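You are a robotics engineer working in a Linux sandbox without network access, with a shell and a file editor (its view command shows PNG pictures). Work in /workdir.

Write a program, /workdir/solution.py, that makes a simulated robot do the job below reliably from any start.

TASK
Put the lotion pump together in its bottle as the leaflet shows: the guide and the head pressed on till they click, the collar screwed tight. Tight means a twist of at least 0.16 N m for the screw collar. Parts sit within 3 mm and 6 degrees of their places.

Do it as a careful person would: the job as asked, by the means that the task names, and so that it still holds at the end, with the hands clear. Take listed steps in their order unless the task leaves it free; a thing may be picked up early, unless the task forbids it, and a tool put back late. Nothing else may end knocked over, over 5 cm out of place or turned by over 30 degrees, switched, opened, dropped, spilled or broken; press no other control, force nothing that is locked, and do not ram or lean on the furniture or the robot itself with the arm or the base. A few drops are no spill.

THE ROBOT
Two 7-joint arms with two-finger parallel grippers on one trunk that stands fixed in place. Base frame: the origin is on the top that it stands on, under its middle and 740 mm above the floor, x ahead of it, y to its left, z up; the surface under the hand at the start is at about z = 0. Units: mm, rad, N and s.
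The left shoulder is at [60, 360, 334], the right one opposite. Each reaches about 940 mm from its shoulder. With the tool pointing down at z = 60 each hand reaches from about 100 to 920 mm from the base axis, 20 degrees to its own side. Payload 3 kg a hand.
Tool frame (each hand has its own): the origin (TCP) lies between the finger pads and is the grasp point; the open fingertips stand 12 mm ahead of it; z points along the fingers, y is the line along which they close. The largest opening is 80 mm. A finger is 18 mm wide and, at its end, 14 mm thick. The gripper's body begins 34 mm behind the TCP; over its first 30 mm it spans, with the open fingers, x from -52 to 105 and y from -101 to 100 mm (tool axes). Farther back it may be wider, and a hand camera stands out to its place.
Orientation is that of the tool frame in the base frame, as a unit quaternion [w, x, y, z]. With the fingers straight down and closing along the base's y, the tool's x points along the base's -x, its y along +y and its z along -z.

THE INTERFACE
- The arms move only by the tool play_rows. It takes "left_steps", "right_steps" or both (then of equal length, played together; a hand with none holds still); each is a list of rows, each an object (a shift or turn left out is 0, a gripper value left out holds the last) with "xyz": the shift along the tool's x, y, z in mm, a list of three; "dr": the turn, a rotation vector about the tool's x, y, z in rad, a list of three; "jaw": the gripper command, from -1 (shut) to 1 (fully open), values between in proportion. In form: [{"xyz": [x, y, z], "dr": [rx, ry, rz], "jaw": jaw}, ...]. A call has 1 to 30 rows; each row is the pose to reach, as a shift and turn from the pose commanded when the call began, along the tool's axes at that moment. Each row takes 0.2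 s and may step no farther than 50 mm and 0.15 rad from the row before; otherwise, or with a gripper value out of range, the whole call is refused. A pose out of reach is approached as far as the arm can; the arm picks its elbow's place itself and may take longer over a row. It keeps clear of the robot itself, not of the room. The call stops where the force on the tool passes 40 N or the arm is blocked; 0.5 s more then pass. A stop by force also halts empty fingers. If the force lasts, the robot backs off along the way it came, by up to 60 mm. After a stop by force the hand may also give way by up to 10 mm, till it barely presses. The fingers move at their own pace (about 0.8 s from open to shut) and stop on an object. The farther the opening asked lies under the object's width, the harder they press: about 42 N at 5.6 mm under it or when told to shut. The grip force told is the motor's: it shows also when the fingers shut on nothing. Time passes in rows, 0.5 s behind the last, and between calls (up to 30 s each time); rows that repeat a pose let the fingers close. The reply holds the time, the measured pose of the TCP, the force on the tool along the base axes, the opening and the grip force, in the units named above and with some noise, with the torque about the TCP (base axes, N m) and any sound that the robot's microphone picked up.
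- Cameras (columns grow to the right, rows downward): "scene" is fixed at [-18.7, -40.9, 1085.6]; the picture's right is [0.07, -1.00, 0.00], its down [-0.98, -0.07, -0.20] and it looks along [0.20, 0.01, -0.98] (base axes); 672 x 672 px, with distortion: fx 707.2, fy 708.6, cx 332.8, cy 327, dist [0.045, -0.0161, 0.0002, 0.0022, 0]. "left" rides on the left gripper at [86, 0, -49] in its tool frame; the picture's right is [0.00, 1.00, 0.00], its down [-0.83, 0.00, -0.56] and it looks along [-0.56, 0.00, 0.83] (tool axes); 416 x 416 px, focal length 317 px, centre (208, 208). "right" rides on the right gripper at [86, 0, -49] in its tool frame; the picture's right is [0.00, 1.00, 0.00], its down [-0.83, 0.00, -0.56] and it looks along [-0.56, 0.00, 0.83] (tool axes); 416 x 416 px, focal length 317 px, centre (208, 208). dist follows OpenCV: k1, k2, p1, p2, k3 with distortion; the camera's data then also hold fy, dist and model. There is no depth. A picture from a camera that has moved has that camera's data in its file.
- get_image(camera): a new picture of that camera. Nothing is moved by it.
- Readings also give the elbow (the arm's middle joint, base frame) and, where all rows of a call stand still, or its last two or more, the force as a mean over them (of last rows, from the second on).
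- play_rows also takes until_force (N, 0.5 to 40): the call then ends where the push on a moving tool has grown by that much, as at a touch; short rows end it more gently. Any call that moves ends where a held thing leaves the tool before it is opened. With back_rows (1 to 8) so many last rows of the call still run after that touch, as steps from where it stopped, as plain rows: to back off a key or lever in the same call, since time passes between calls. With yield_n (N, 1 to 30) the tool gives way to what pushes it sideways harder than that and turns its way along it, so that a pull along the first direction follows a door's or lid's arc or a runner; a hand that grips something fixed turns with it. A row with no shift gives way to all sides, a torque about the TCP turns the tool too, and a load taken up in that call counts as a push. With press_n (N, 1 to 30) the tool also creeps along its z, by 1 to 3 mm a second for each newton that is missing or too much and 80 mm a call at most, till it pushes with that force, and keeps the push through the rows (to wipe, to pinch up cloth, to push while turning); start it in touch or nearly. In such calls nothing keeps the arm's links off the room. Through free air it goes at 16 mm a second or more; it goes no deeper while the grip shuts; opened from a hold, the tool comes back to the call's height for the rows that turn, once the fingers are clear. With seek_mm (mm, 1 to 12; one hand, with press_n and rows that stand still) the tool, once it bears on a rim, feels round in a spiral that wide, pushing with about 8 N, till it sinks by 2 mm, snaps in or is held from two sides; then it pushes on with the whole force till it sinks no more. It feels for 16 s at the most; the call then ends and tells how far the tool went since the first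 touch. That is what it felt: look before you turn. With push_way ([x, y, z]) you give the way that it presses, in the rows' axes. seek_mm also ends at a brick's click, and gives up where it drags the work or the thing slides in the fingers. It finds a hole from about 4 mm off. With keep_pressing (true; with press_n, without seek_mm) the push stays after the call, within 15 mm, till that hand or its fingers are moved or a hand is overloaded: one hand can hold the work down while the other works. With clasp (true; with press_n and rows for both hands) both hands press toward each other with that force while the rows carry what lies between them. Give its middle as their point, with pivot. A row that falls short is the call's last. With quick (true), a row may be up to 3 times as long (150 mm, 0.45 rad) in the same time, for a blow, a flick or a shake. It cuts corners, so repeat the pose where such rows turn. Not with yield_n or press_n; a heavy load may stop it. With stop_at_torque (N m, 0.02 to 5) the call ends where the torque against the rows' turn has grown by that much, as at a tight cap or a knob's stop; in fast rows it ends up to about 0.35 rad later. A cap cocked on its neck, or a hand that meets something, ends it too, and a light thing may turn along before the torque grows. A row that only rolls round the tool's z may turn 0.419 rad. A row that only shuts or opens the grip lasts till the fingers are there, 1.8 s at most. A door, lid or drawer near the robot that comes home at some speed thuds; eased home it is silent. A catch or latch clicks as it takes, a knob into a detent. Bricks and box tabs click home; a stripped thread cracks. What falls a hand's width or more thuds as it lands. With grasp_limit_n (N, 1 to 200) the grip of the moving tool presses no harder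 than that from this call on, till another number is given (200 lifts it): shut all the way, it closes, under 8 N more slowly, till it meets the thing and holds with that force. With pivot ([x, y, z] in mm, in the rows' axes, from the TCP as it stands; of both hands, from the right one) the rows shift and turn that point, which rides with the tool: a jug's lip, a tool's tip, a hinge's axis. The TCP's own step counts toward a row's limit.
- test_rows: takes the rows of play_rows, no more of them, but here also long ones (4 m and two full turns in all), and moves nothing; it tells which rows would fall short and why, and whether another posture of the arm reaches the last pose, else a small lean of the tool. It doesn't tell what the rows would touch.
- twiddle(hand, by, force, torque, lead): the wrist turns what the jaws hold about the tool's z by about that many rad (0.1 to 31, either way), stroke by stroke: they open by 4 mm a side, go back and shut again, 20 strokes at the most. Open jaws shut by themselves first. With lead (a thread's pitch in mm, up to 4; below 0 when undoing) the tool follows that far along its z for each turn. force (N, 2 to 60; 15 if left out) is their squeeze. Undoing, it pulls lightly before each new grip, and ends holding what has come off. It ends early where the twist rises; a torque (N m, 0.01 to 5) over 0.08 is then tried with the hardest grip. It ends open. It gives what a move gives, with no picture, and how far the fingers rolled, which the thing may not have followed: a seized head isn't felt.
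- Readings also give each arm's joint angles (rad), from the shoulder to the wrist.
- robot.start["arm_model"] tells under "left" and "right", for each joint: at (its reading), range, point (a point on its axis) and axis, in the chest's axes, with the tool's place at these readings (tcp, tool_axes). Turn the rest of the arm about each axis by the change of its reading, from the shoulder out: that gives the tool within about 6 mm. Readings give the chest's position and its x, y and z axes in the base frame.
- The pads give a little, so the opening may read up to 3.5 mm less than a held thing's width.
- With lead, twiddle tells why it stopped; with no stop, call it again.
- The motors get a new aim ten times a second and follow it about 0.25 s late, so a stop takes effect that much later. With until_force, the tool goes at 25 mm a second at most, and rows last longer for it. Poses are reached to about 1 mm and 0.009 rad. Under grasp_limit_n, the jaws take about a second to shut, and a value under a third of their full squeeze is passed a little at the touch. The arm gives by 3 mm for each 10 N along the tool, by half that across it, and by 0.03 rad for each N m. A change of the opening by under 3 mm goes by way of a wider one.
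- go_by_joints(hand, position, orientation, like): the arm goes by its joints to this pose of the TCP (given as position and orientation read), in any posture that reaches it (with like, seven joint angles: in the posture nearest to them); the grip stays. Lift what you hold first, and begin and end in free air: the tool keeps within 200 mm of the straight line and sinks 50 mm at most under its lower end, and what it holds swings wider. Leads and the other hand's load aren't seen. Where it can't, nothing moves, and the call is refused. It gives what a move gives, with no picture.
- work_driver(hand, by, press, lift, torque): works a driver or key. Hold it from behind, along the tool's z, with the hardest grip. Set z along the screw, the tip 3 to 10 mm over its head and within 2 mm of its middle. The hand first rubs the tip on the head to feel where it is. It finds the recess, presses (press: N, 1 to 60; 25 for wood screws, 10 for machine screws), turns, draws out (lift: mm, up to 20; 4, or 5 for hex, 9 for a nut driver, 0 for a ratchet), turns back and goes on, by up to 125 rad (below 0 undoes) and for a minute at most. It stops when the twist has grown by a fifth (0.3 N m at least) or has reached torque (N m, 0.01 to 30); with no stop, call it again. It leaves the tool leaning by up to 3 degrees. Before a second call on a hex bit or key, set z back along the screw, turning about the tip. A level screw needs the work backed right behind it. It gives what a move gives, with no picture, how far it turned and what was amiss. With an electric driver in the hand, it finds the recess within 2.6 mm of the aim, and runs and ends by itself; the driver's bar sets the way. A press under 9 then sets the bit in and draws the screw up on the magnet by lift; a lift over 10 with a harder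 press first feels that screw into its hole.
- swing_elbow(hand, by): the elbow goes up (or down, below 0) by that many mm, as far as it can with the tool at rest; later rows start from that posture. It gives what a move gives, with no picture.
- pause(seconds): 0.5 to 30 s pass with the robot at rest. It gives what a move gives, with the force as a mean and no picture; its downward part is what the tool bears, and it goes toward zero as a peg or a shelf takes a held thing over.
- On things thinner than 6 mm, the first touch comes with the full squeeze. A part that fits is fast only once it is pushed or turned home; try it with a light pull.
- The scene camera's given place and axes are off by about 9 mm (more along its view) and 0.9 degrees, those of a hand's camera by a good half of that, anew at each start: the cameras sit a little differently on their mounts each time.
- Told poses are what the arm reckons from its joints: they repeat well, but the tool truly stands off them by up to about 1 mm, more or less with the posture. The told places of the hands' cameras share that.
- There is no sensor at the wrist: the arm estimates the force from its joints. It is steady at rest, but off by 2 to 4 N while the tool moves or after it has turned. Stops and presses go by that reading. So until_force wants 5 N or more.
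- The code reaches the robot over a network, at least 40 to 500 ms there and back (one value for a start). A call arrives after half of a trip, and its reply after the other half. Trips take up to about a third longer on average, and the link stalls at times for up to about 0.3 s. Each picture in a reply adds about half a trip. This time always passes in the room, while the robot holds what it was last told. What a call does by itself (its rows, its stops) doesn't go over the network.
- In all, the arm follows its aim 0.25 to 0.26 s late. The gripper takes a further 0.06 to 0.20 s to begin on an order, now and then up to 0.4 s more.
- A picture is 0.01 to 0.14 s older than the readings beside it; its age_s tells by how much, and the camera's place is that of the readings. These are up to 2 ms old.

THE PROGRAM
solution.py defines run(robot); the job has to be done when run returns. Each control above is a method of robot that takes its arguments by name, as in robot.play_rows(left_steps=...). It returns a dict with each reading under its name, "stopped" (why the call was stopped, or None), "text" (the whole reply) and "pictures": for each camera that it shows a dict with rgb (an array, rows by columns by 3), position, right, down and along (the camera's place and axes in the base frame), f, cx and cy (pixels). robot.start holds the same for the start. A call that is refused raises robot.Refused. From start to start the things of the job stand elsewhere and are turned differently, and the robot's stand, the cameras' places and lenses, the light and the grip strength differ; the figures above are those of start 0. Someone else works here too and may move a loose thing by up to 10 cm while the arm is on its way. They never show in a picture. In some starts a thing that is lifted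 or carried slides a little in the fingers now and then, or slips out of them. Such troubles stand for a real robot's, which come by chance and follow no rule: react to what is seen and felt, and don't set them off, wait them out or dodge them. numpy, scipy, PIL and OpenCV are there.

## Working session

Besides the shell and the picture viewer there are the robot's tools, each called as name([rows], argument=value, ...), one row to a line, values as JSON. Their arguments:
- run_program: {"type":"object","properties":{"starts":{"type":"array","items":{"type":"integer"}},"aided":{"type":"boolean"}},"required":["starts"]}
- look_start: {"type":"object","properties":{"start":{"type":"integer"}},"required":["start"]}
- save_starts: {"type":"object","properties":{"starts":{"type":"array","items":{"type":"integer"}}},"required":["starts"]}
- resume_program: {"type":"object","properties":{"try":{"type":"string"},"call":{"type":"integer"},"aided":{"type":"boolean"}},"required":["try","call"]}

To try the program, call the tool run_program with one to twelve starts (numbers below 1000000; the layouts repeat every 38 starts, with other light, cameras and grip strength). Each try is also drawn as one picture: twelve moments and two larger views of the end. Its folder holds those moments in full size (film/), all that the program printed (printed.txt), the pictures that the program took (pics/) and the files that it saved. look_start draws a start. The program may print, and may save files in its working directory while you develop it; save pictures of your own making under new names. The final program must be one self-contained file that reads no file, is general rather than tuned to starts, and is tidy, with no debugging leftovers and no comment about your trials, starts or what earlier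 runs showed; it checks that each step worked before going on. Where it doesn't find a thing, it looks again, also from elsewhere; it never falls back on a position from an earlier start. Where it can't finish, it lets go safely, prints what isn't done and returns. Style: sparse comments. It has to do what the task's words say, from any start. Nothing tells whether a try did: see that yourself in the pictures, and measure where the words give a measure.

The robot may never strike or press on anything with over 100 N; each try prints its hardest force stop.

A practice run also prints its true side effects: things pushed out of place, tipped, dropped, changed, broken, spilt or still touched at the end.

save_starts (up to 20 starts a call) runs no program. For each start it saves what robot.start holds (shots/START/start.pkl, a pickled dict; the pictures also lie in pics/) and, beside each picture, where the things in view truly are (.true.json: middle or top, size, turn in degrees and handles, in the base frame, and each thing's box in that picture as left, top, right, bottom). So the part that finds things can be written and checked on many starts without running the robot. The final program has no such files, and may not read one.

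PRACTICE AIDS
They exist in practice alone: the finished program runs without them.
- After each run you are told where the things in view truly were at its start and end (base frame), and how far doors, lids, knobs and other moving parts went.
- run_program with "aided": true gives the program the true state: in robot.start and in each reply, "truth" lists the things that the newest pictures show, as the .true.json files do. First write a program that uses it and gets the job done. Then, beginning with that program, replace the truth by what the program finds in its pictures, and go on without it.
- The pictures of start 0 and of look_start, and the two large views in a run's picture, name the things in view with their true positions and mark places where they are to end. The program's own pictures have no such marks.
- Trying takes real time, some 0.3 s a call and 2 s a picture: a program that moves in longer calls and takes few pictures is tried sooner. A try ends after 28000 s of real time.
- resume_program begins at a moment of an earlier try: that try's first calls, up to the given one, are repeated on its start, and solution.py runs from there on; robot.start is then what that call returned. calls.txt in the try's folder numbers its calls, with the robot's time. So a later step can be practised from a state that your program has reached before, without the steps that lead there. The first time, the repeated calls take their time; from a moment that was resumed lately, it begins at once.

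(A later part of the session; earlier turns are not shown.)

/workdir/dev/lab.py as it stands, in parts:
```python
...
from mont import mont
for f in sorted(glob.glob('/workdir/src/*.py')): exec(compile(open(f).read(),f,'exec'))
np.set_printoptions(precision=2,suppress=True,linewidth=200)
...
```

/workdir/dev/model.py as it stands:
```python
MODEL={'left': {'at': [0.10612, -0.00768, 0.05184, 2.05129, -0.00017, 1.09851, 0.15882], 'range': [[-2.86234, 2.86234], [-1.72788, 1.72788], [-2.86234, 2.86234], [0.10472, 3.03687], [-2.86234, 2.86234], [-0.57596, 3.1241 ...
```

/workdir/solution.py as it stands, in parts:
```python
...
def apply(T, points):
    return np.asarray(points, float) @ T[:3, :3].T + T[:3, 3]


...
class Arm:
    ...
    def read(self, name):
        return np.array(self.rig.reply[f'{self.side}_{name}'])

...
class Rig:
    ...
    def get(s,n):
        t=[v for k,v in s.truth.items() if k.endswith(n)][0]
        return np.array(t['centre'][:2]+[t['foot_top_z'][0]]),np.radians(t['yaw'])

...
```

```bash
cd /workdir && cat dev/model.py | head -c 1500; echo; cat dev/mont.py; ls runs | tail -5; ls runs/027_start0; head -c 1500 runs/027_start0/calls.txt; cat dev/survey.txt | head -60 | cut -c1-260
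```

```text
MODEL={'left': {'at': [0.10612, -0.00768, 0.05184, 2.05129, -0.00017, 1.09851, 0.15882], 'range': [[-2.86234, 2.86234], [-1.72788, 1.72788], [-2.86234, 2.86234], [0.10472, 3.03687], [-2.86234, 2.86234], [-0.57596, 3.12414], [-3.64774, 2.07694]], 'point': [[60.0, 360.0, 0.0], [60.0, 360.0, 0.0], [57.6, 360.3, 316.0], [139.1, 347.3, 316.7], [513.8, 287.7, 215.2], [513.8, 287.7, 215.2], [600.6, 273.9, 108.2]], 'axis': [[0.0, 0.0, -1.0], [0.1059, 0.9944, 0.0], [0.0077, -0.0008, -1.0], [0.1573, 0.9876, 0.0004], [-0.8792, 0.1398, 0.4554], [0.1573, 0.9875, 0.0005], [0.0006, -0.0006, 1.0]], 'slides': [False, False, False, False, False, False, False], 'tcp': [600.6, 273.9, 8.2], 'tool_axes': [[-1.0, -0.0009, 0.0006], [-0.0009, 1.0, 0.0006], [-0.0006, 0.0006, -1.0]]}, 'right': {'at': [0.32673, -0.01588, 0.08116, 2.23786, 0.00157, 0.91961, 0.40596], 'range': [[-2.86234, 2.86234], [-1.72788, 1.72788], [-2.86234, 2.86234], [0.10472, 3.03687], [-2.86234, 2.86234], [-0.57596, 3.12414], [-3.64774, 2.07694]], 'point': [[60.0, -360.0, 0.0], [60.0, -360.0, 0.0], [55.2, -361.6, 316.0], [131.0, -328.9, 317.3], [457.3, -188.1, 150.2], [457.3, -188.1, 150.2], [538.1, -153.3, 43.1]], 'axis': [[0.0, 0.0, 1.0], [-0.321, 0.9471, 0.0], [-0.0151, -0.0051, 0.9999], [-0.3967, 0.918, -0.0013], [0.7304, 0.3148, -0.6061], [-0.3959, 0.9183, -0.0001], [-0.0001, -0.0001, -1.0]], 'slides': [False, False, False, False, False, False, False], 'tcp': [538.1, -153.3, -56.9], 'tool_axes': [[-1.0, -0.0011, 0.0001], [-0
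import sys,cv2,numpy as np
def mont(ims,cols,out,size=None):
    ims=[cv2.imread(i) if isinstance(i,str) else i for i in ims]
    if size: ims=[cv2.resize(i,(size,size),interpolation=cv2.INTER_AREA if i.shape[0]>size else cv2.INTER_CUBIC) for i in ims]
    while len(ims)%cols: ims.append(np.zeros_like(ims[0]))
    cv2.imwrite(out,np.vstack([np.hstack(ims[i:i+cols]) for i in range(0,len(ims),cols)]))
if __name__=='__main__':
    mont(sys.argv[4:],int(sys.argv[2]),sys.argv[1],int(sys.argv[3]))
023_start0
024_start0
025_start0
026_start0
027_start0
calls.txt
film
film.png
pics
printed.txt
solution.py
1 1.1 s play_rows
2 2.4 s play_rows
3 4.9 s go_by_joints
4 7.5 s go_by_joints
5 8.5 s go_by_joints
6 9.4 s play_rows
7 11.3 s go_by_joints
8 13.0 s go_by_joints
9 14.0 s go_by_joints
10 14.9 s play_rows
11 16.0 s play_rows
12 16.9 s play_rows
13 18.7 s play_rows
14 19.8 s play_rows
15 20.0 s get_image
16 22.0 s go_by_joints
17 22.9 s play_rows
18 24.4 s play_rows
19 24.6 s get_image
20 27.7 s play_rows
21 29.0 s play_rows
22 30.1 s play_rows
23 30.3 s get_image
24 31.9 s play_rows
25 33.1 s play_rows
26 35.6 s go_by_joints
27 38.0 s go_by_joints
28 39.0 s go_by_joints
29 39.9 s play_rows
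30 41.1 s play_rows
31 42.0 s play_rows
32 43.3 s play_rows
33 44.4 s play_rows
34 44.6 s get_image
35 48.0 s go_by_joints
36 49.4 s go_by_joints
37 50.4 s play_rows
38 51.5 s play_rows
39 51.6 s get_image
40 56.0 s play_rows
41 57.3 s play_rows
42 58.4 s play_rows
43 58.6 s get_image
44 60.0 s play_rows
45 61.2 s play_rows
46 64.2 s go_by_joints
47 65.1 s play_rows
48 66.2 s play_rows
49 67.1 s play_rows
50 68.4 s play_rows
51 69.5 s play_rows
52 69.8 s get_image
53 72.9 s go_by_joints
54 73.8 s play_rows
55 74.9 s play_rows
56 75.1 s get_image
57 77.3 s play_rows
58 77.5 s get_image
59 79.5 s play_rows
60 80.7 s play_rows
61 81.8 s play_rows
62 81.9 s get_image
63 83.1 s play_rows
64 84.1 s play_rows
65 85.8 s go_by_joints
66 88.1 s go_by_joints
67 89.0 s play_rows
68 90.2 s play_rows
69 91.0 s play_rows
70 92.4 s play_rows
71 93.5 s play_rows
72 93.7 s get_image
73 96.4 s go_by_joints
74 90 [ -18.7  -40.9 1085.6] [ 0.1996  0.0137 -0.9798] 707.2 (672, 672, 3) [600.5, 274.0, 342.0] [538.2, -153.0, 276.9] [-0.2, -0.1, 333.9] 317.1
1 [218.1 826.5 374.6] [ 0.1853 -0.9475 -0.2607] 859.6 (672, 672, 3) [553.1, 86.0, 347.7] [541.8, -385.7, 356.4] [-0.0, 0.0, 334.0] 317.1
2 [-165.2   55.8 1411.5] [ 0.3395 -0.1032 -0.9349] 906.9 (672, 672, 3) [485.4, 11.7, 355.4] [389.3, -547.7, 259.5] [-0.1, 0.1, 334.1] 317.1
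3 [-104.2  -80.1  999.2] [ 0.4353  0.024  -0.9   ] 645.7 (672, 672, 3) [487.5, 221.5, 347.0] [529.3, -142.9, 359.5] [0.0, 0.2, 334.1] 317.1
4 [ -75.3  -36.8 1042.7] [ 0.2423  0.0309 -0.9697] 664.8 (672, 672, 3) [546.8, 119.8, 255.2] [436.2, -291.2, 323.1] [0.0, 0.0, 334.0] 317.1
5 [  15.4  152.7 1039.4] [ 0.2147  0.0111 -0.9766] 743.9 (672, 672, 3) [416.3, 443.4, 356.7] [484.0, 35.6, 279.0] [0.0, 0.1, 334.0] 317.1
6 [ -35.1   -4.6 1051.6] [ 0.3327 -0.0372 -0.9423] 655.2 (672, 672, 3) [528.4, 184.7, 272.1] [495.1, -246.8, 294.4] [0.2, -0.0, 334.0] 317.1
7 [ -90.7  184.5 1043. ] [ 0.3889 -0.2019 -0.8989] 838.3 (672, 672, 3) [451.5, 497.3, 313.1] [559.9, -64.1, 318.9] [-0.0, -0.1, 334.1] 317.1
8 [ -82.3  132.6 1096.8] [ 0.2854 -0.0604 -0.9565] 701.6 (672, 672, 3) [421.1, 540.7, 361.2] [624.9, 10.9, 262.6] [-0.0, 0.1, 334.1] 317.1
9 [-80.4 -83.9 990.3] [ 0.3691  0.0215 -0.9291] 680.4 (672, 672, 3) [582.6, 215.8, 260.2] [568.8, -313.2, 282.7] [-0.0, 0.1, 334.0] 317.1
10 [ 106.5 -809.4  478.5] [ 0.3119  0.86   -0.404 ] 882.4 (672, 672, 3) [505.9, 291.4, 257.1] [579.1, -177.2, 309.1] [0.1, -0.1, 334.0] 317.1
11 [ 106.5 -881.7  481.4] [ 0.3482  0.8496 -0.3962] 852.3 (672, 672, 3) [515.2, 171.9, 304.2] [615.2, -274.0, 301.9] [0.1, -0.1, 334.0] 317.1
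12 [ -24.4   54.7 1061.2] [ 0.2494 -0.0388 -0.9676] 623.6 (672, 672, 3) [566.3, 290.1, 271.1] [533.0, -214.2, 286.2] [-0.0, -0.0, 333.7] 317.1
13 [-97.7  -3.2 876.6] [ 0.3818 -0.0198 -0.9241] 288.1 (672, 672, 3) [485.4, 252.3, 335.4] [694.3, -359.5, 241.0] [-0.1, -0.2, 334.0] 317.1
14 [-108.6  143.  1032.5] [ 0.3365 -0.0867 -0.9377] 578.1 (672, 672, 3) [610.4, 297.0, 258.8] [553.0, -126.6, 329.2] [-0.0, -0.1, 334.1] 317.1
15 [  46.6  -69.6 1072.2] [ 0.2178 -0.0128 -0.9759] 533.4 (672, 672, 3) [500.9, 221.0, 259.6] [563.2, -274.8, 342.0] [0.0, -0.1, 334.0] 317.1
16 [ 14.8 715.2 683.2] [ 0.4272 -0.6566 -0.6216] 781.8 (672, 672, 3) [481.5, 390.8, 332.8] [627.4, -70.5, 296.5] [-0.2, 0.1, 334.1] 317.1
17 [  15.7  153.5 1078.9] [ 0.1733 -0.141  -0.9747] 643.3 (672, 672, 3) [522.9, 421.3, 267.0] [530.9, -48.0, 272.2] [-0.0, 0.1, 334.0] 317.1
18 [ 296.  1097.   328.2] [-0.0271 -0.9675 -0.2513] 865.6 (672, 672, 3) [427.6, 518.3, 338.3] [553.3, 85.1, 325.3] [-0.1, -0.0, 334.1] 317.1
19 [-561.   373.3  480.1] [ 0.7729 -0.5509 -0.3149] 665.1 (672, 672, 3) [485.0, -11.5, 290.1] [454.9, -494.1, 265.8] [-0.1, -0.0, 334.0] 317.1
20 [ -40.    83.3 1065.9] [ 0.1987 -0.084  -0.9765] 719.2 (672, 672, 3) [536.6, 404.4, 250.1] [634.0, -10.1, 315.9] [0.1, -0.1, 334.1] 317.1
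21 [-102.4   79.2 1018.1] [ 0.3761 -0.0384 -0.9258] 663.1 (672, 672, 3) [543.0, 396.3, 253.6] [624.3, -25.0, 254.0] [0.1, -0.1, 334.1] 317.1
22 [-439.9  571.6  384.6] [ 0.6217 -0.7269 -0.2919] 906.9 (672, 672, 3) [472.6, 300.3, 318.7] [493.7, -145.8, 257.9] [-0.1, -0.1, 333.9] 317.1
23 [  55.5   31.8 1071.6] [ 0.2008 -0.0301 -0.9792] 618.3 (672, 672, 3) [610.5, 262.5, 294.9] [596.9, -278.9, 357.0] [0.1, 0.2, 334.0] 317.1
24 [ 62.9 730.4 794.2] [ 0.2771 -0.6008 -0.7499] 738.1 (672, 672, 3) [477.8, 381.5, 346.8] [534.0, -140.2, 344.4] [0.1, -0.0, 334.0] 317.1
25 [-119.7  143.7 1010. ] [ 0.3475 -0.0498 -0.9364] 689.9 (672, 672, 3) [424.1, 480.7, 351.5] [541.4, 102.5, 327.2] [-0.1, 0.1, 334.0] 317.1
26 [  -6.8    3.7 1096.6] [ 0.2758 -0.0632 -0.9591] 627.6 (672, 672, 3) [481.6, 468.1, 329.5] [568.3, -27.5, 360.2] [-0.0, -0.0, 334.0] 317.1
27 [-99.4  11.3 876.1] [ 0.3678  0.0686 -0.9274] 297.6 (672, 672, 3) [580.5, 269.3, 303.5] [507.4, -131.6, 315.2] [0.1, -0.0, 333.7] 317.1
28 [  -9.4  -19.3 1072.1] [ 0.2003 -0.0029 -0.9797] 703.0 (672, 672, 3) [500.0, 348.0, 347.4] [547.7, -109.1, 352.0] [0.1, -0.1, 334.0] 317.1
29 [-3.9900e+01 -5.0000e-01  1.0215e+03] [ 0.3622 -0.1064 -0.926 ] 552.7 (672, 672, 3) [503.9, 229.0, 267.8] [633.3, -262.2, 271.2] [0.0, 0.1, 333.9] 317.1
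30 [ 173.  -773.9  404.1] [ 0.28    0.8993 -0.3361] 781.9 (672, 672, 3) [496.8, 399.7, 310.4] [666.6, -96.3, 291.3] [-0.1, -0.2, 333.8] 317.1
31 [-92.8  14.9 881.7] [ 0.4421  0.0984 -0.8916] 344.9 (672, 672, 3) [290.1, 445.4, 351.9] [540.8, 99.9, 318.1] [-0.0, -0.1, 333.8] 317.1
32 [  170.4 -1030.6   409.5] [ 0.24    0.9148 -0.3248] 882.8 (672, 672, 3) [556.8, 59.4, 271.0] [427.8, -361.2, 336.1] [0.1, -0.0, 333.9] 317.1
33 [  26.6 -159.1 1087.5] [ 0.1025  0.0364 -0.9941] 603.6 (672, 672, 3) [526.5, 71.2, 340.5] [477.0, -472.5, 290.3] [0.1, -0.1, 334.2] 317.1
34 [  69.2 -833.8  489. ] [ 0.397   0.8231 -0.406 ] 906.9 (672, 672, 3) [596.4, 168.8, 326.2] [447.2, -392.2, 330.5] [-0.2, -0.2, 333.9] 317.1
35 [ -16.5   21.1 1088.9] [ 0.1831  0.0128 -0.983 ] 665.9 (672, 672, 3) [507.1, 250.5, 341.8] [492.7, -265.4, 265.8] [0.0, 0.1, 333.9] 317.1
36 [  221.4 -1006.6   401.8] [ 0.1842  0.9262 -0.3291] 870.8 (672, 672, 3) [657.8, 199.8, 289.9] [587.2, -286.0, 294.0] [0.1, -0.0, 334.0] 317.1
37 [ -28.9  -46.8 1020.2] [ 0.4195 -0.0568 -0.906 ] 709.7 (672, 672, 3) [486.5, 197.2, 283.6] [620.2, -260.3, 353.9] [0.1, 0.1, 333.9] 317.1
38 [ -71.3   92.6 1042. ] [ 0.3401 -0.1643 -0.9259] 565.6 (672, 672, 3) [550.6, 343.6, 347.6] [670.3, -168.9, 318.9] [0.2, 0.1, 334.1] 317.1
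39 [ -75.7 -140.  1000.2] [ 0.372   0.0282 -0.9278] 589.5 (672, 672, 3) [645.3, 153.8, 278.0] [485.2, -271.6, 350.5] [-0.0, -0.0, 333.9] 317.1
bottle holder
   0 [309, -31, 19] [150, 110, 38] -40.0 0 [0.0, 38.0] 
   1 [260, -20, 19] [150, 110, 38] -90.0 0 [0.0, 38.0] 
   2 [260, -120, 19] [150, 110, 38] -90.0 0 [0.0, 38.0] 
   3 [235, -11, 19] [150, 110, 38] 101.0 0 [0.0, 38.0] 
   4 [211, -8, 19] [150, 110, 38] -89.0 0 [0.0, 38.0] 
   5 [199, 193, 19] [150, 110, 38] -165.0 0 [0.0, 38.0] 
   6 [223, -112, 19] [150, 110, 38] -91.0 0 [0.0, 38.0] 
   7 [215, 32, 19] [150, 110, 38] -92.0 0 [0.0, 38.0] 
   8 [331, 98, 19] [150, 110, 38] 167.0 0 [0.0, 38.0] 
   9 [255, -21, 19] [150, 110, 38] -86.0 0 [0.0, 38.0] 
   10 [158, 29, 19] [150, 110, 38] 178.0 0 [0.0, 38.0] 
   11 [326, -14, 19] [150, 110, 38] 76.0 0 [0.0, 38.0] 
   12 [164, -23, 19] [150, 110, 38] 67.0 0 [0.0, 38.0] 
   13 [330, -31, 19] [150, 110, 38] 143.0 0 [0.0, 38.0] 
   14 [221, -28, 19] [150, 110, 38] -40.0 0 [0.0, 38.0] 
   15 [320, 27, 19] [150, 110, 38] -94.0 0 [0.0, 38.0] 
   16 [263, 0, 19] [150, 110, 38] -89.0 0 [0.0, 38.0] 
   17 [269, 66, 19] [150, 110, 38] -91.0 0 [0.0, 38.0] 
   18 [305, 178, 19] [150, 110, 38] 104.0 0 [0.0, 38.0] 
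```

View /workdir/start0/pics/000_scene.png

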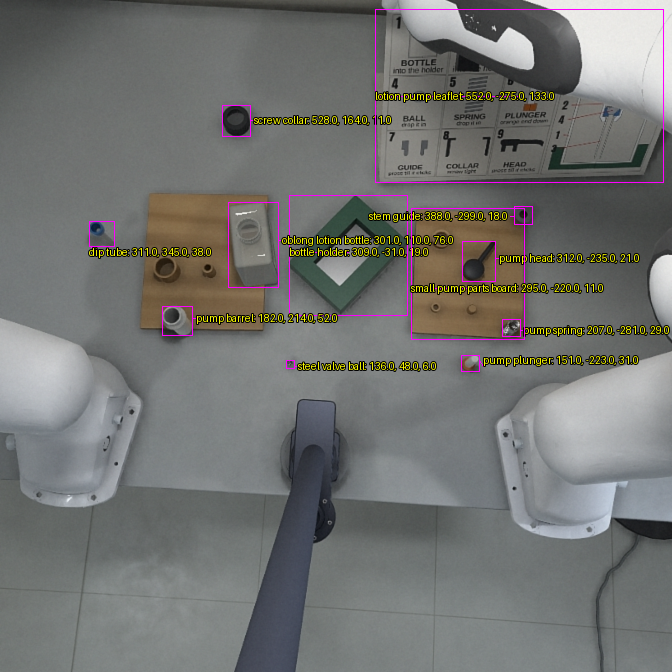

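```bash
cd /workdir && cat > dev/tail.py <<'EOF'


# ---- development tail
import pickle, time, traceback, base64
np.set_printoptions(precision=1, suppress=True, linewidth=220)
TRUE={'holder':'bottle holder','bottle':'oblong lotion bottle','barrel':'pump barrel','tube':'dip tube','ball':'steel valve ball','spring':'pump spring','plunger':'pump plunger','guide':'stem guide','collar':'screw collar','head':'pump head','leaflet':'lotion pump leaflet','small board':'small pump parts board','large board':'large pump parts board'}
class Dev:
    n=0; depth=0; truth={}; views=[]; job=None; lines=[]; pics=0
def log(*a, out=False):
    j=Dev.job
    line=f"{Dev.n:4d} {j.reply['clock']:6.1f} "+'  '*Dev.depth+' '.join(str(x) for x in a)
    open('log.txt','a').write(line+'\n')
    if out: print(line)
def brief(x):
    if isinstance(x,Arm): return x.side
    if isinstance(x,Hold): return f'Hold({x.cost:.1f},{x.arm.side},w{x.width},at{x.grasp[:3,3]},z{x.grasp[:3,2].round(2).tolist()})'
    if isinstance(x,np.ndarray) and x.shape==(4,4): return f'T{x[:3,3]}tilt{np.degrees(np.arccos(x[2,2].clip(-1,1))):.1f}'
    if isinstance(x,np.ndarray) and x.size>8: return f'arr{x.shape}'
    if isinstance(x,View): return f'v{x.k}'
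    if isinstance(x,(list,tuple)): return '['+','.join(brief(v) for v in x[:6])+']'
    if isinstance(x,(float,np.floating)): return f'{x:.2f}'
    return str(x)
def traced(cls,name,after=None,quiet=False):
    f=getattr(cls,name,None)
    if f is None: return
    def g(self,*a,**k):
        if not quiet: log(name,*[brief(v) for v in a])
        Dev.depth+=1
        try: r=f(self,*a,**k)
        except Trouble as t:
            if not getattr(t,'told',0): t.told=1; log('TROUBLE',name,t,out=True)
            raise
        finally: Dev.depth-=1
        if r is not None or quiet: log('=',name,*([brief(v) for v in a] if quiet else []),'->',brief(r))
        if after: after(self,r,*a)
        return r
    setattr(cls,name,g)
def err(name,T):
    t=Dev.truth.get(TRUE[name])
    if not t: return ''
    h=apply(T,SHAPES[name].hull); c=(h.min(0)+h.max(0))/2
    if name=='head': c=apply(T,[20.5,0,12])
    return f"{name} err{c-np.array(t['centre'])} z{t['foot_top_z']} age{Dev.n-t['n']}"
_call=Rig.call
def call(self,name,**k):
    Dev.n+=1
    try: r=_call(self,name,**k)
    except Trouble as t:
        if 'refused' in str(t): Dev.n-=1; log('REFUSED',str(t)[:200])
        raise
    for t in r.get('truth') or []:
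        if name=='get_image': Dev.truth[t['name']]={**t,'n':Dev.n}
    if name=='play_rows':
        arm=self.arms['right_steps' in k]; rows=k[arm.side+'_steps']
        log('.',arm.side[0],len(rows),'jaw' if 'jaw' in rows[0] else '',{a:b for a,b in k.items() if 'steps' not in a} or '',arm.T[:3,3],'F',arm.read('ft_force'),'M',arm.read('torque').round(2).tolist(),'o',arm.opening,r['stopped'] or '',r.get('heard') or '','SHORT' if 'short' in r['text'] else '')
    elif name!='get_image':
        arm=self.arms[k.get('hand')=='right']
        log('.',name,arm.side[0],arm.T[:3,3],'dq',round(np.abs(arm.q-k['like']).max(),3) if 'like' in k else '','o',arm.opening,r['stopped'] or '',r.get('heard') or '')
    if r.get('heard'): log('HEARD',r['heard'],out='snap' not in str(r['heard']))
    return r
Rig.call=call
_look=Rig.look
def look(self,arm):
    v=_look(self,arm); v.k=Dev.pics; Dev.pics+=1
    Dev.views.append(dict(side=arm.side,pic={k:x for k,x in self.reply['pictures'][arm.side].items()},opening=arm.opening,q=arm.q,n=Dev.n,part=arm.part,held=arm.held,where=dict(self.scene.where),stack=list(self.stack),truth=self.reply.get('truth')))
    log('look',f'v{v.k}')
    return v
Rig.look=look
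def after_survey(self,r,*a):
    for n,T in self.scene.where.items(): log('   ',n,brief(T),err(n,T))
def after_aim(self,r,arm,*a):
    log('   ',err(arm.part,arm.T@arm.held),'|',err(PARTS[arm.part].onto,self.scene.where[PARTS[arm.part].onto]),'held',brief(arm.held))
traced(Rig,'survey',after_survey); traced(Rig,'inspect'); traced(Rig,'locate',lambda s,r,n:log('   ',err(n,s.scene.where[n])))
traced(Job,'take_aim',after_aim)
for n in 'pick hover set_down let_go feed press insert screw verify tighten recover finish release withdraw put_away'.split(): traced(Job,n)
for n in 'still_there find_stack lower seated'.split(): traced(Job,n,quiet=True)
traced(Job,'fetch')
_fetch=Job.fetch
def fetch(self,name,*a):
    pickle.dump(dict(where=self.scene.where,stack=self.stack,leads=self.leads,mounts=[a.mount for a in self.arms],busy=self.busy and self.busy.side,surveys=self.surveys),open(f'state_{Dev.n}_{name}.pkl','wb'))
    return _fetch(self,name,*a)
Job.fetch=fetch
_init=Rig.__init__
def init(self,robot):
    if 'arm_model' not in robot.start: robot.start['arm_model']=MODEL; robot.start.setdefault('chest position',[0,0,334])
    Dev.job=self; _init(self,robot)
    if 'left_position' not in self.reply: self.call('pause',seconds=0.5)
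    if STATE:
        s=pickle.loads(base64.b64decode(STATE))
        self.scene.where,self.stack,self.leads,self.surveys=s['where'],s['stack'],s['leads'],s['surveys']
        for a,m in zip(self.arms,s['mounts']):
            a.mount=m
            if a.side==s['busy']: self.busy=a
        self.wake=lambda:None
        def once(): del self.survey
        self.survey=once
Rig.__init__=init
_run=run
def run(robot):
    t=time.time()
    try: _run(robot)
    except Exception: print(traceback.format_exc()[-900:])
    finally:
        for v in Dev.views: v['pic']['rgb']=cv2.imencode('.png',np.asarray(v['pic']['rgb']))[1]
        pickle.dump((Dev.views,[a.mount for a in Dev.job.arms]),open('views.pkl','wb'))
        log('END',Dev.job.stack[-1],f'{time.time()-t:.0f}s real',Dev.pics,'pics',out=True)
EOF
cat > build.py <<'EOF'
import sys,glob,base64,re
src='\n\n\n'.join(open(f).read().strip('\n') for f in sorted(glob.glob('/workdir/src/*.py')))+'\n'
src=re.sub(r'\n{4,}','\n\n\n',src)
if sys.argv[1:2]!=['clean']:
    state=[a for a in sys.argv[1:] if a.endswith('.pkl')]
    src+=open('/workdir/dev/model.py').read()+f"\nSTATE={base64.b64encode(open(state[0],'rb').read()) if state else None}\n"+open('/workdir/dev/tail.py').read()
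    for a in sys.argv[1:]:
        if a.endswith('.py'): src+=open(a).read()
compile(src,'solution.py','exec')
open('/workdir/solution.py','w').write(src)
EOF
cp solution.py dev/old_solution.py; python3 build.py; git status 2>/dev/null | head -3; df -h /workdir | tail -1
```

```text
/dev/vda        252G  2.8G   79G   4% /
```

run_program(starts=[0], aided=true)

```text
start 0: the program ran to its end; ended at 342 s after 230 calls; force stops 0; side effects: none; picture: runs/028_start0/film.png
truly, at the start (base frame, mm): bottle holder middle [309.0, -31.0, 19.0], turned -40.0 degrees; oblong lotion bottle middle [301.0, 110.0, 76.0], turned -169.0 degrees; pump barrel middle [182.0, 214.0, 52.0], turned 93.0 degrees; dip tube middle [311.0, 345.0, 38.0], turned 99.0 degrees; steel valve ball middle [136.0, 48.0, 6.0], turned 30.0 degrees; pump spring middle [207.0, -281.0, 29.0], turned 167.0 degrees; pump plunger middle [151.0, -223.0, 31.0], turned -21.0 degrees; stem guide middle [388.0, -299.0, 18.0], turned 179.0 degrees; screw collar middle [528.0, 164.0, 11.0], turned -147.0 degrees; pump head middle [312.0, -235.0, 21.0], turned -34.0 degrees; lotion pump leaflet middle [552.0, -275.0, 133.0], turned -85.0 degrees; small pump parts board middle [295.0, -220.0, 11.0], turned -90.0 degrees
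truly, at the end (base frame, mm): bottle holder middle [309.0, -31.0, 19.0], turned -40.0 degrees; pump plunger middle [151.0, -223.0, 31.0], turned -21.0 degrees; screw collar middle [528.0, 164.0, 11.0], turned -147.0 degrees; small pump parts board middle [295.0, -220.0, 11.0], turned -90.0 degrees; lotion pump leaflet middle [552.0, -275.0, 133.0], turned -85.0 degrees; large pump parts board middle [291.0, 193.0, 20.0], turned -88.0 degrees
 230  341.9     TROUBLE pick the arm did not reach its place
Stopped because the arm did not reach its place. Not done: plunger, guide, collar, head.
 230  341.9 END spring 330s real 62 pics
```

```bash
cd /workdir && ls runs/028_start0; grep -v "go_by_joints\| look v" runs/028_start0/log.txt | cut -c1-170 | head -150
```

```text
calls.txt
film
film.png
log.txt
pics
printed.txt
solution.py
state_112_tube.pkl
state_147_ball.pkl
state_182_spring.pkl
state_214_plunger.pkl
state_40_bottle.pkl
state_75_barrel.pkl
views.pkl
   1    1.0 . l 2   [600.2 274.  400.3] F [ 1.2 -0.4 -1.1] M [0.06, 0.14, -0.22] o 80.0   
   2    2.5 . r 3   [ 537.6 -152.9  400.4] F [-0.8 -0.1  1.3] M [-0.07, 0.01, -0.08] o 80.0   
   4    7.4 survey
  19   29.4   . l 1 jaw  [208.9  53.8 322. ] F [1.9 5.7 0.4] M [-0.53, 0.17, 0.39] o 25.2   
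  21   31.3   . l 1 jaw  [208.9  53.8 322. ] F [1.8 5.8 0.5] M [-0.52, 0.16, 0.41] o 80.0   
  38   59.1   . r 1 jaw  [208.  -54.4 321.8] F [-1.6  0.3  1.7] M [0.06, 0.01, 0.14] o 24.8   
  40   60.9   . r 1 jaw  [208.  -54.4 321.7] F [-1.7  0.4  1.7] M [0.1, -0.01, 0.14] o 80.0   
  40   60.9     holder T[309.9 -30.8   0.4]tilt0.0 holder err[0.9 0.2 0.4] z[0.0, 38.0] age1
  40   60.9     large board T[291.5 192.4   0.1]tilt0.0 large board err[ 0.5 -0.6 -0.4] z[0.0, 39.0] age1
  40   60.9     small board T[ 296. -220.    0.]tilt0.0 small board err[ 1.  -0.   0.3] z[0.0, 22.0] age1
  40   60.9     leaflet T[ 457.5 -283.4    3. ]tilt0.0 leaflet err[-22.3  -2.5   1.4] z[0.0, 265.0] age7
  40   60.9     bottle T[302.  110.5   9.1]tilt0.6 bottle err[ 0.9 -0.  -0.1] z[9.0, 143.0] age1
  40   60.9     collar T[529.5 164.2   0.6]tilt1.7 collar err[1.2 0.1 0.6] z[0.0, 22.0] age1
  40   60.9     head T[ 296.  -224.3    9.5]tilt2.0 head err[ 0.9 -0.5  1. ] z[9.0, 33.0] age1
  40   60.9     tube T[313.  345.3   0.1]tilt1.0 tube err[ 1.2 -0.6  0.1] z[0.0, 76.0] age1
  40   60.9     plunger T[ 151.8 -222.8    0.1]tilt0.4 plunger err[0.9 0.2 0. ] z[0.0, 62.0] age1
  40   60.9     barrel T[182.6 214.8   9.1]tilt0.6 barrel err[0.3 0.2 0.2] z[9.0, 95.0] age1
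  40   60.9     guide T[ 389.9 -300.3   10.1]tilt5.7 guide err[ 1.2 -0.1  1.1] z[9.0, 27.0] age1
  40   60.9     spring T[ 207.8 -281.     9.4]tilt2.5 spring err[ 1.5 -0.5  0.4] z[9.0, 49.0] age1
  40   60.9     ball T[136.5  47.5   0. ]tilt0.0 ball err[ 0.5 -0.5 -0. ] z[0.0, 12.0] age1
  40   60.9 fetch bottle
  40   60.9   locate bottle
  40   60.9     inspect bottle T[302.  110.5   9.1]tilt0.6
  44   88.3     = inspect -> [0.46,T[301.7 109.7   9.1]tilt0.0]
  44   88.3       bottle err[ 0.7 -0.3  0.1] z[9.0, 143.0] age0
  44   88.3   pick bottle Hold(0.7,right,w35,at[  0.   0. 127.],z[-0.18, -0.32, -0.93])
  46   94.6     = still_there bottle [v18] -> True
  47   96.2     . r 1 jaw  [308.6 130.6 191.5] F [-1.4  0.3  1.1] M [0.02, -0.06, -0.06] o 49.0   
  48   99.1     . r 3  {'until_force': 10} [303.  111.6 142.3] F [-1.2  0.2  1.8] M [-0.11, -0.04, 0.0] o 49.0   
  49   99.1     = still_there bottle [v19] -> True
  50  100.8     . r 2   [300.9 109.7 136.4] F [-0.6 -0.4  2.3] M [-0.06, -0.11, 0.02] o 49.0   
  51  101.6     . r 1   [301.1 109.7 136.5] F [-0.8 -0.7  1.7] M [-0.01, -0.12, -0.02] o 49.0   
  52  103.0     . r 1 jaw  [301.1 109.7 136.4] F [-0.9 -0.6  1.7] M [0.03, -0.13, -0.03] o 34.6   
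  53  104.3     . r 3   [301.2 109.7 148.8] F [0.  0.5 0. ] M [-0.16, 0.01, -0.05] o 34.6   
  54  105.6     . r 3   [306.3 123.3 186.3] F [-1.4 -0.6 -1. ] M [-0.07, -0.1, 0.0] o 34.6   
  54  105.6 = fetch -> right
  54  105.6 insert right
  54  105.6   hover right arr(24, 4, 4) 46.00 arr(24,)
  56  108.7   = hover -> 12
  56  108.7   take_aim right
  58  110.5     . r 3   [334.8  12.7 182.8] F [ 0.6 -1.   1.4] M [-0.1, 0.05, 0.04] o 34.6   
  60  112.6     . r 5   [335.2 -74.5 184.2] F [ 0.8  1.1 -0.5] M [-0.09, 0.27, 0.07] o 34.6   
  61  112.6     = find_stack [v20,v21,v22] -> True
  61  112.6   = take_aim -> True
  61  112.6       bottle err[-0.3 -0.3  0.5] z[57.0, 191.0] age0 | holder err[ 0.2 -0.2  0.5] z[0.0, 38.0] age0 held T[-47.   -0.  117.6]tilt158.3
  62  114.4   . r 3   [309.  -30.5 181. ] F [ 1.1 -1.8  0.2] M [0.06, 0.02, 0.01] o 34.6   
  63  115.5   . r 2   [309.  -31.4 170.6] F [0.1 0.  1.4] M [-0.05, -0.04, 0.15] o 34.6   
  64  116.8   . r 1   [308.7 -31.2 170.1] F [-0.9 -0.2  0.9] M [0.06, 0.02, 0.13] o 34.6   
  65  117.7   . r 1   [309.  -31.8 169.4] F [-0.7 -0.1  0.8] M [0.06, 0.12, 0.08] o 34.6   
  65  117.7   feed right T[309.  -31.3 137.1]tilt158.3 1
  66  121.0       . r 13  {'until_force': 6} [309.2 -30.8 145.2] F [-0.4 -0.3  0.3] M [-0.07, -0.22, 0.11] o 34.6   
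  67  122.7       . r 5  {'until_force': 6} [308.9 -31.7 137.7] F [-0.1  0.3  2.4] M [0.04, -0.07, 0.09] o 34.6   
  67  122.7     = lower right T[309.  -31.3 137.1]tilt158.3 -> 0.56
  67  122.7   = feed -> True
  67  122.7   let_go right
  68  123.8     . r 1 jaw  [308.9 -31.7 137.6] F [0.2 0.3 1. ] M [0.05, -0.02, 0.02] o 48.8   
  69  125.1   . r 3   [309.  -32.1 182.2] F [ 1.6  1.4 -1.5] M [-0.38, 0.18, -0.17] o 48.8   
  69  125.1 = insert -> False
  69  125.1 verify bottle
  75  133.0   = find_stack [v23,v24] -> True
  75  133.0 = verify -> True
  75  133.0 fetch barrel
  75  133.0   locate barrel
  75  133.0     inspect barrel T[182.6 214.8   9.1]tilt0.6
  80  138.7     = inspect -> [0.61,T[182.1 213.6   9.5]tilt0.0]
  80  138.7       barrel err[ 0.2 -0.4  0.5] z[9.0, 95.0] age0
  80  138.7   pick barrel Hold(0.8,right,w26,at[ 0.  0. 88.],z[-0.37, 0.0, -0.93])
  82  141.9     = still_there barrel [v27] -> True
  83  143.3     . r 1 jaw  [203.9 214.1 153. ] F [ 0.1  0.6 -1.3] M [-0.04, 0.13, -0.27] o 39.8   
  84  146.2     . r 3  {'until_force': 10} [184.2 213.7 102.9] F [1.2 0.2 1.4] M [-0.04, 0.01, 0.35] o 39.8   
  85  146.2     = still_there barrel [v28] -> True
  86  147.6     . r 2   [181.8 213.7  98.8] F [1.8 0.6 1.8] M [0.06, 0.13, 0.3] o 39.8   
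  87  148.5     . r 1   [181.8 213.8  97.6] F [2.1 0.4 1.6] M [0.04, 0.08, 0.2] o 39.8   
  88  149.4     . r 1   [181.4 213.1  98.1] F [ 1.3 -0.9  0.5] M [0.04, 0.06, 0.13] o 39.8   
  89  150.7     . r 1 jaw  [181.7 213.1  98.1] F [ 1.5 -0.9  0.6] M [0.09, 0.05, 0.11] o 25.1   
  90  151.9     . r 2   [181.5 212.5 110.9] F [1.8 0.9 0. ] M [-0.11, 0.08, 0.02] o 25.1   
  91  153.0     . r 2   [196.2 212.4 147.8] F [ 2.  -0.1 -0.3] M [-0.14, 0.03, 0.03] o 25.1   
  91  153.0 = fetch -> right
  91  153.0 insert right
  91  153.0   hover right arr(24, 4, 4) 87.00 arr(24,)
  93  156.0   = hover -> 16
  93  156.0   take_aim right
  95  157.6     . r 2   [331.1 -19.4 249.9] F [-0.5 -0.1 -0.1] M [-0.09, -0.27, 0.03] o 25.1   
  97  159.2     . r 3   [334.8 -75.3 249. ] F [ 0.1  0.9 -0.6] M [-0.14, 0.13, 0.24] o 25.1   
  98  159.2     = find_stack [v29,v30,v31] -> True
  98  159.2   = take_aim -> True
  98  159.2       barrel err[ 0.4 -0.5  1. ] z[160.0, 246.0] age0 | bottle err[ 0.6  0.3 -0. ] z[10.0, 144.0] age0 held T[-31.2   0.3  82.3]tilt159.1
  99  161.0   . r 3   [309.  -30.6 248.3] F [ 0.6  0.2 -1.7] M [0.04, -0.23, 0.04] o 25.1   
 100  162.1   . r 2   [310.2 -31.5 237.1] F [0.3 0.7 0.9] M [-0.12, -0.15, 0.25] o 25.1   
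 101  163.0   . r 1   [310.2 -31.6 237.1] F [1.  0.5 0.8] M [-0.17, -0.1, 0.11] o 25.1   
 102  163.9   . r 1   [309.4 -31.5 237. ] F [1.7 0.5 0.8] M [-0.02, -0.09, -0.02] o 25.1   
 102  163.9   feed right T[309.7 -31.5 163. ]tilt159.1 1
 103  166.7       . r 10  {'until_force': 6} [309.4 -31.8 219.2] F [-1.3 -0.8  0.3] M [0.03, -0.01, 0.31] o 25.1   
 104  170.0       . r 13  {'until_force': 6} [309.8 -31.2 194.3] F [ 0.4 -0.8  1.3] M [0.19, 0.09, -0.13] o 25.1   
 105  173.1       . r 12  {'until_force': 6} [309.4 -31.5 171.6] F [ 0.3  0.9 -0.6] M [-0.08, 0.04, 0.06] o 25.1   
 106  174.8       . r 5  {'until_force': 6} [309.9 -31.1 163.3] F [-0.3 -0.5  2.9] M [-0.02, 0.05, -0.1] o 24.9   
 106  174.8     = lower right T[309.7 -31.5 163. ]tilt159.1 -> 0.31
 106  174.8   = feed -> True
 106  174.8   let_go right
 107  176.0     . r 1 jaw  [309.8 -31.4 162.2] F [0.2 0.1 0.3] M [-0.03, 0.09, -0.19] o 38.9   
 108  177.2   . r 3   [309.7 -31.5 207.8] F [-0.9  0.1 -1.4] M [0.06, -0.01, -0.19] o 38.9   
 108  177.2 = insert -> False
 108  177.2 verify barrel
 112  180.6   = find_stack [v32,v33] -> True
 112  180.6 = verify -> True
 112  180.6 fetch tube
 112  180.6   locate tube
 112  180.6     inspect tube T[313.  345.3   0.1]tilt1.0
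 117  187.6     = inspect -> [0.49,T[311.5 344.1   0.3]tilt0.0]
 117  187.6       tube err[ 0.5 -0.9  0.3] z[0.0, 76.0] age0
 117  187.6   pick tube Hold(1.4,right,w20,at[ 4.  0. 80.],z[-0.19, 0.0, -0.98])
 119  190.2     = still_there tube [v36] -> True
 120  191.6     . r 1 jaw  [326.6 344.3 138.7] F [-1.2 -0.3 -2.7] M [-0.03, 0.0, -0.03] o 33.9   
 121  194.5     . r 3  {'until_force': 10} [316.4 343.8  86.6] F [1.6 0.7 3.1] M [-0.08, 0.01, 0.09] o 33.9   
 122  194.5     = still_there tube [v37] -> True
 123  196.0     . r 2   [316.3 344.6  80.6] F [1.6 0.7 1.6] M [-0.1, 0.08, 0.02] o 33.9   
 124  196.9     . r 1   [315.2 344.5  81. ] F [2.1 0.4 0.9] M [-0.08, 0.29, -0.08] o 33.9   
 125  197.8     . r 1   [316.2 344.5  81. ] F [1.4 0.8 0.2] M [-0.25, 0.13, -0.08] o 33.9   
 126  198.9     . r 1 jaw  [316.2 344.4  80.9] F [1.5 0.9 0.5] M [-0.27, 0.19, -0.06] o 18.6   
 127  200.0     . r 2   [315.8 344.1  91.9] F [ 0.8  0.6 -1.7] M [0.04, 0.09, -0.19] o 18.6   
 128  201.3     . r 3   [323.1 344.  131.6] F [ 0.3  0.7 -1.5] M [-0.15, 0.13, -0.16] o 18.6   
 128  201.3 = fetch -> right
 128  201.3 insert right
 128  201.3   hover right arr(24, 4, 4) 86.00 arr(24,)
 130  205.4   = hover -> 17
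 130  205.4   take_aim right
 132  207.1     . r 3   [363.6 -29.7 258.7] F [-1.   0.3  1.1] M [-0.16, -0.14, -0.17] o 18.6   
 134  208.9     . r 4   [313.7  21.3 257.8] F [1.8 0.  0.9] M [0.31, -0.06, -0.07] o 18.6   
 135  208.9     = find_stack [v38,v39,v40] -> True
 135  208.9   = take_aim -> True
 135  208.9       tube err[ 0.3  0.8 -0.2] z[177.0, 253.0] age0 | barrel err[-0.  -0.9  1.1] z[74.0, 160.0] age0 held T[-10.5  -0.3  80.4]tilt169.6
 136  210.8   . r 3   [313.6 -29.1 258.9] F [1.6 0.6 0.5] M [-0.08, 0.2, -0.16] o 18.6   
 137  211.9   . r 2   [313.2 -29.7 246.9] F [ 2.  -0.3  0.9] M [-0.06, 0.2, 0.0] o 18.6   
 138  212.8   . r 1   [313.3 -29.9 246.6] F [2.  0.4 0.7] M [-0.01, 0.14, -0.1] o 18.6   
 139  213.7   . r 1   [313.3 -28.5 247.4] F [ 0.6 -0.1  0. ] M [-0.12, -0.17, -0.26] o 18.6   
 139  213.7   feed right T[313.5 -29.4 174. ]tilt169.6 1
 140  216.2       . r 9  {'until_force': 6} [314.  -29.3 230.3] F [0.3 0.2 2.1] M [0.13, 0.17, 0.36] o 18.6   
 141  219.6       . r 13  {'until_force': 6} [313.3 -30.2 205.4] F [ 0.6 -0.4 -1.1] M [0.06, 0.02, -0.19] o 18.6   
 142  222.7       . r 12  {'until_force': 6} [313.4 -29.5 182.8] F [-1.4  0.1  0. ] M [0.01, -0.05, 0.06] o 18.6   
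 143  224.4       . r 5  {'until_force': 6} [313.9 -28.9 173.3] F [ 0.9 -0.3  0.7] M [-0.17, -0.04, 0.13] o 18.6   
 143  224.4     = lower right T[313.5 -29.4 174. ]tilt169.6 -> -0.74
 143  224.4   = feed -> True
 143  224.4   let_go right
 144  225.5     . r 1 jaw  [313.9 -28.9 173.4] F [ 1.1 -0.4  0.4] M [-0.12, 0.01, 0.14] o 32.5   
 145  226.8   . r 3   [313.4 -28.5 218.3] F [ 0.8  2.4 -2. ] M [-0.23, 0.07, -0.2] o 32.5   
 145  226.8 = insert -> False
 145  226.8 verify tube
 147  228.3   = find_stack [v41] -> True
 147  228.3 = verify -> True
 147  228.3 fetch ball
```

```bash
cd /workdir && tail -32 runs/028_start0/log.txt | cut -c1-170; grep -n "err" runs/028_start0/log.txt | tail -6 | cut -c1-200
```

```text
 212  312.5 = insert -> False
 212  312.5 verify spring
 213  313.9   . go_by_joints l [365.3 -71.7 218.9] dq 0.008 o 32.4  
 214  313.9   look v57
 214  313.9   = find_stack [v57] -> True
 214  313.9 = verify -> True
 214  313.9 fetch plunger
 214  313.9   locate plunger
 214  313.9     inspect plunger T[ 151.8 -222.8    0.1]tilt0.4
 215  316.1       . go_by_joints l [ 216.  -222.1  131.2] dq 0.013 o 32.4  
 216  317.2       . go_by_joints l [ 216.8 -223.1   92.1] dq 0.018 o 32.4  
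 217  317.2       look v58
 218  319.3       . go_by_joints l [ 410.8 -256.9  314.8] dq 0.008 o 32.4  
 219  321.8       . go_by_joints l [ 256.1 -207.8   94.1] dq 0.016 o 32.4  
 220  322.9       . go_by_joints l [ 169.  -199.   114.9] dq 0.01 o 32.4  
 221  322.9       look v59
 221  322.9     = inspect -> [0.55,T[ 152.5 -222.3   -0.3]tilt0.0]
 221  322.9       plunger err[ 1.5  0.7 -0.3] z[0.0, 62.0] age0
 221  322.9   pick plunger Hold(0.9,left,w12,at[ 0.  0. 43.],z[-0.52, 0.14, -0.85])
 222  331.1     . go_by_joints l [ 428.8 -129.5  181.3] dq 0.012 o 32.4  
 223  334.8     . go_by_joints l [ 184.3 -226.1   93.7] dq 0.024 o 32.4  
 224  334.8     look v60
 224  334.8     = still_there plunger [v60] -> True
 225  336.2     . l 1 jaw  [ 184.2 -226.1   93.7] F [-1.7 -1.8 -0.3] M [-0.12, -0.19, -0.21] o 26.4   
 226  338.7     . l 3  {'until_force': 10} [ 160.7 -223.6   55.5] F [1.2 1.5 0. ] M [0.01, 0.02, 0.18] o 26.4   SHORT
 227  338.7     look v61
 227  338.7     = still_there plunger [v61] -> True
 228  340.0     . l 4   [ 161.  -223.2   54.4] F [1.1 1.3 0.1] M [-0.01, 0.01, 0.19] o 26.4   SHORT
 229  340.9     . l 4   [ 161.  -223.3   54.6] F [1.  1.5 0. ] M [-0.05, 0.0, 0.17] o 26.4   SHORT
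 230  341.9     . l 4   [ 161.  -223.3   54.6] F [1.  1.4 0. ] M [-0.04, 0.02, 0.17] o 26.4   SHORT
 230  341.9     TROUBLE pick the arm did not reach its place
 230  341.9 END spring 330s real 62 pics
213: 135  208.9       tube err[ 0.3  0.8 -0.2] z[177.0, 253.0] age0 | barrel err[-0.  -0.9  1.1] z[74.0, 160.0] age0 held T[-10.5  -0.3  80.4]tilt169.6
245: 154  236.1       ball err[ 0.  -0.1 -0.8] z[0.0, 12.0] age0
275: 173  258.5       ball err[ 0.2  0.5 -0.6] z[179.0, 191.0] age0 | barrel err[-0.2 -0.7  1.1] z[74.0, 160.0] age0 held T[-10.    0.   12.8]tilt158.3
303: 188  275.0       spring err[-0.1  0.2 -0.1] z[9.0, 49.0] age0
332: 206  302.7       spring err[ 1.  -0.2  0.3] z[179.0, 219.0] age0 | barrel err[ 0.8 -0.3  1. ] z[74.0, 160.0] age0 held T[-11.5  -0.   31.8]tilt159.8
360: 221  322.9       plunger err[ 1.5  0.7 -0.3] z[0.0, 62.0] age0
```

View /workdir/runs/028_start0/film.png

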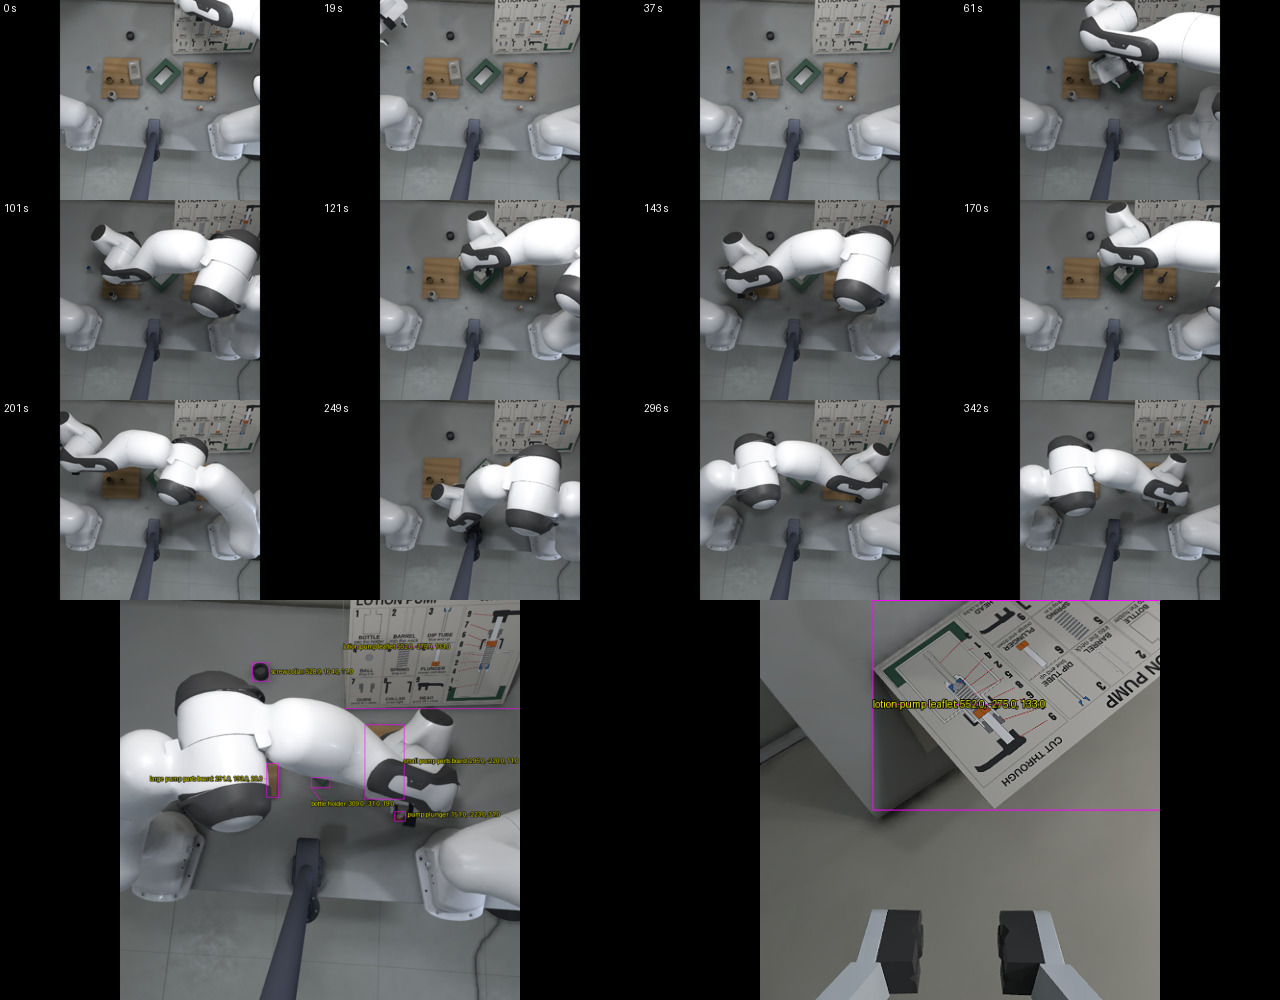

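```bash
cd /workdir && cat > solution.py <<'EOF'
def run(robot):
    print(robot.start['text'])
    for z in (1,3,10,30):
        r=robot.test_rows(left_steps=[{'xyz':[0,0,z]}])
        print(z, {k:v for k,v in r.items() if k not in('pictures',)})
EOF
```

```text
(no output)
```

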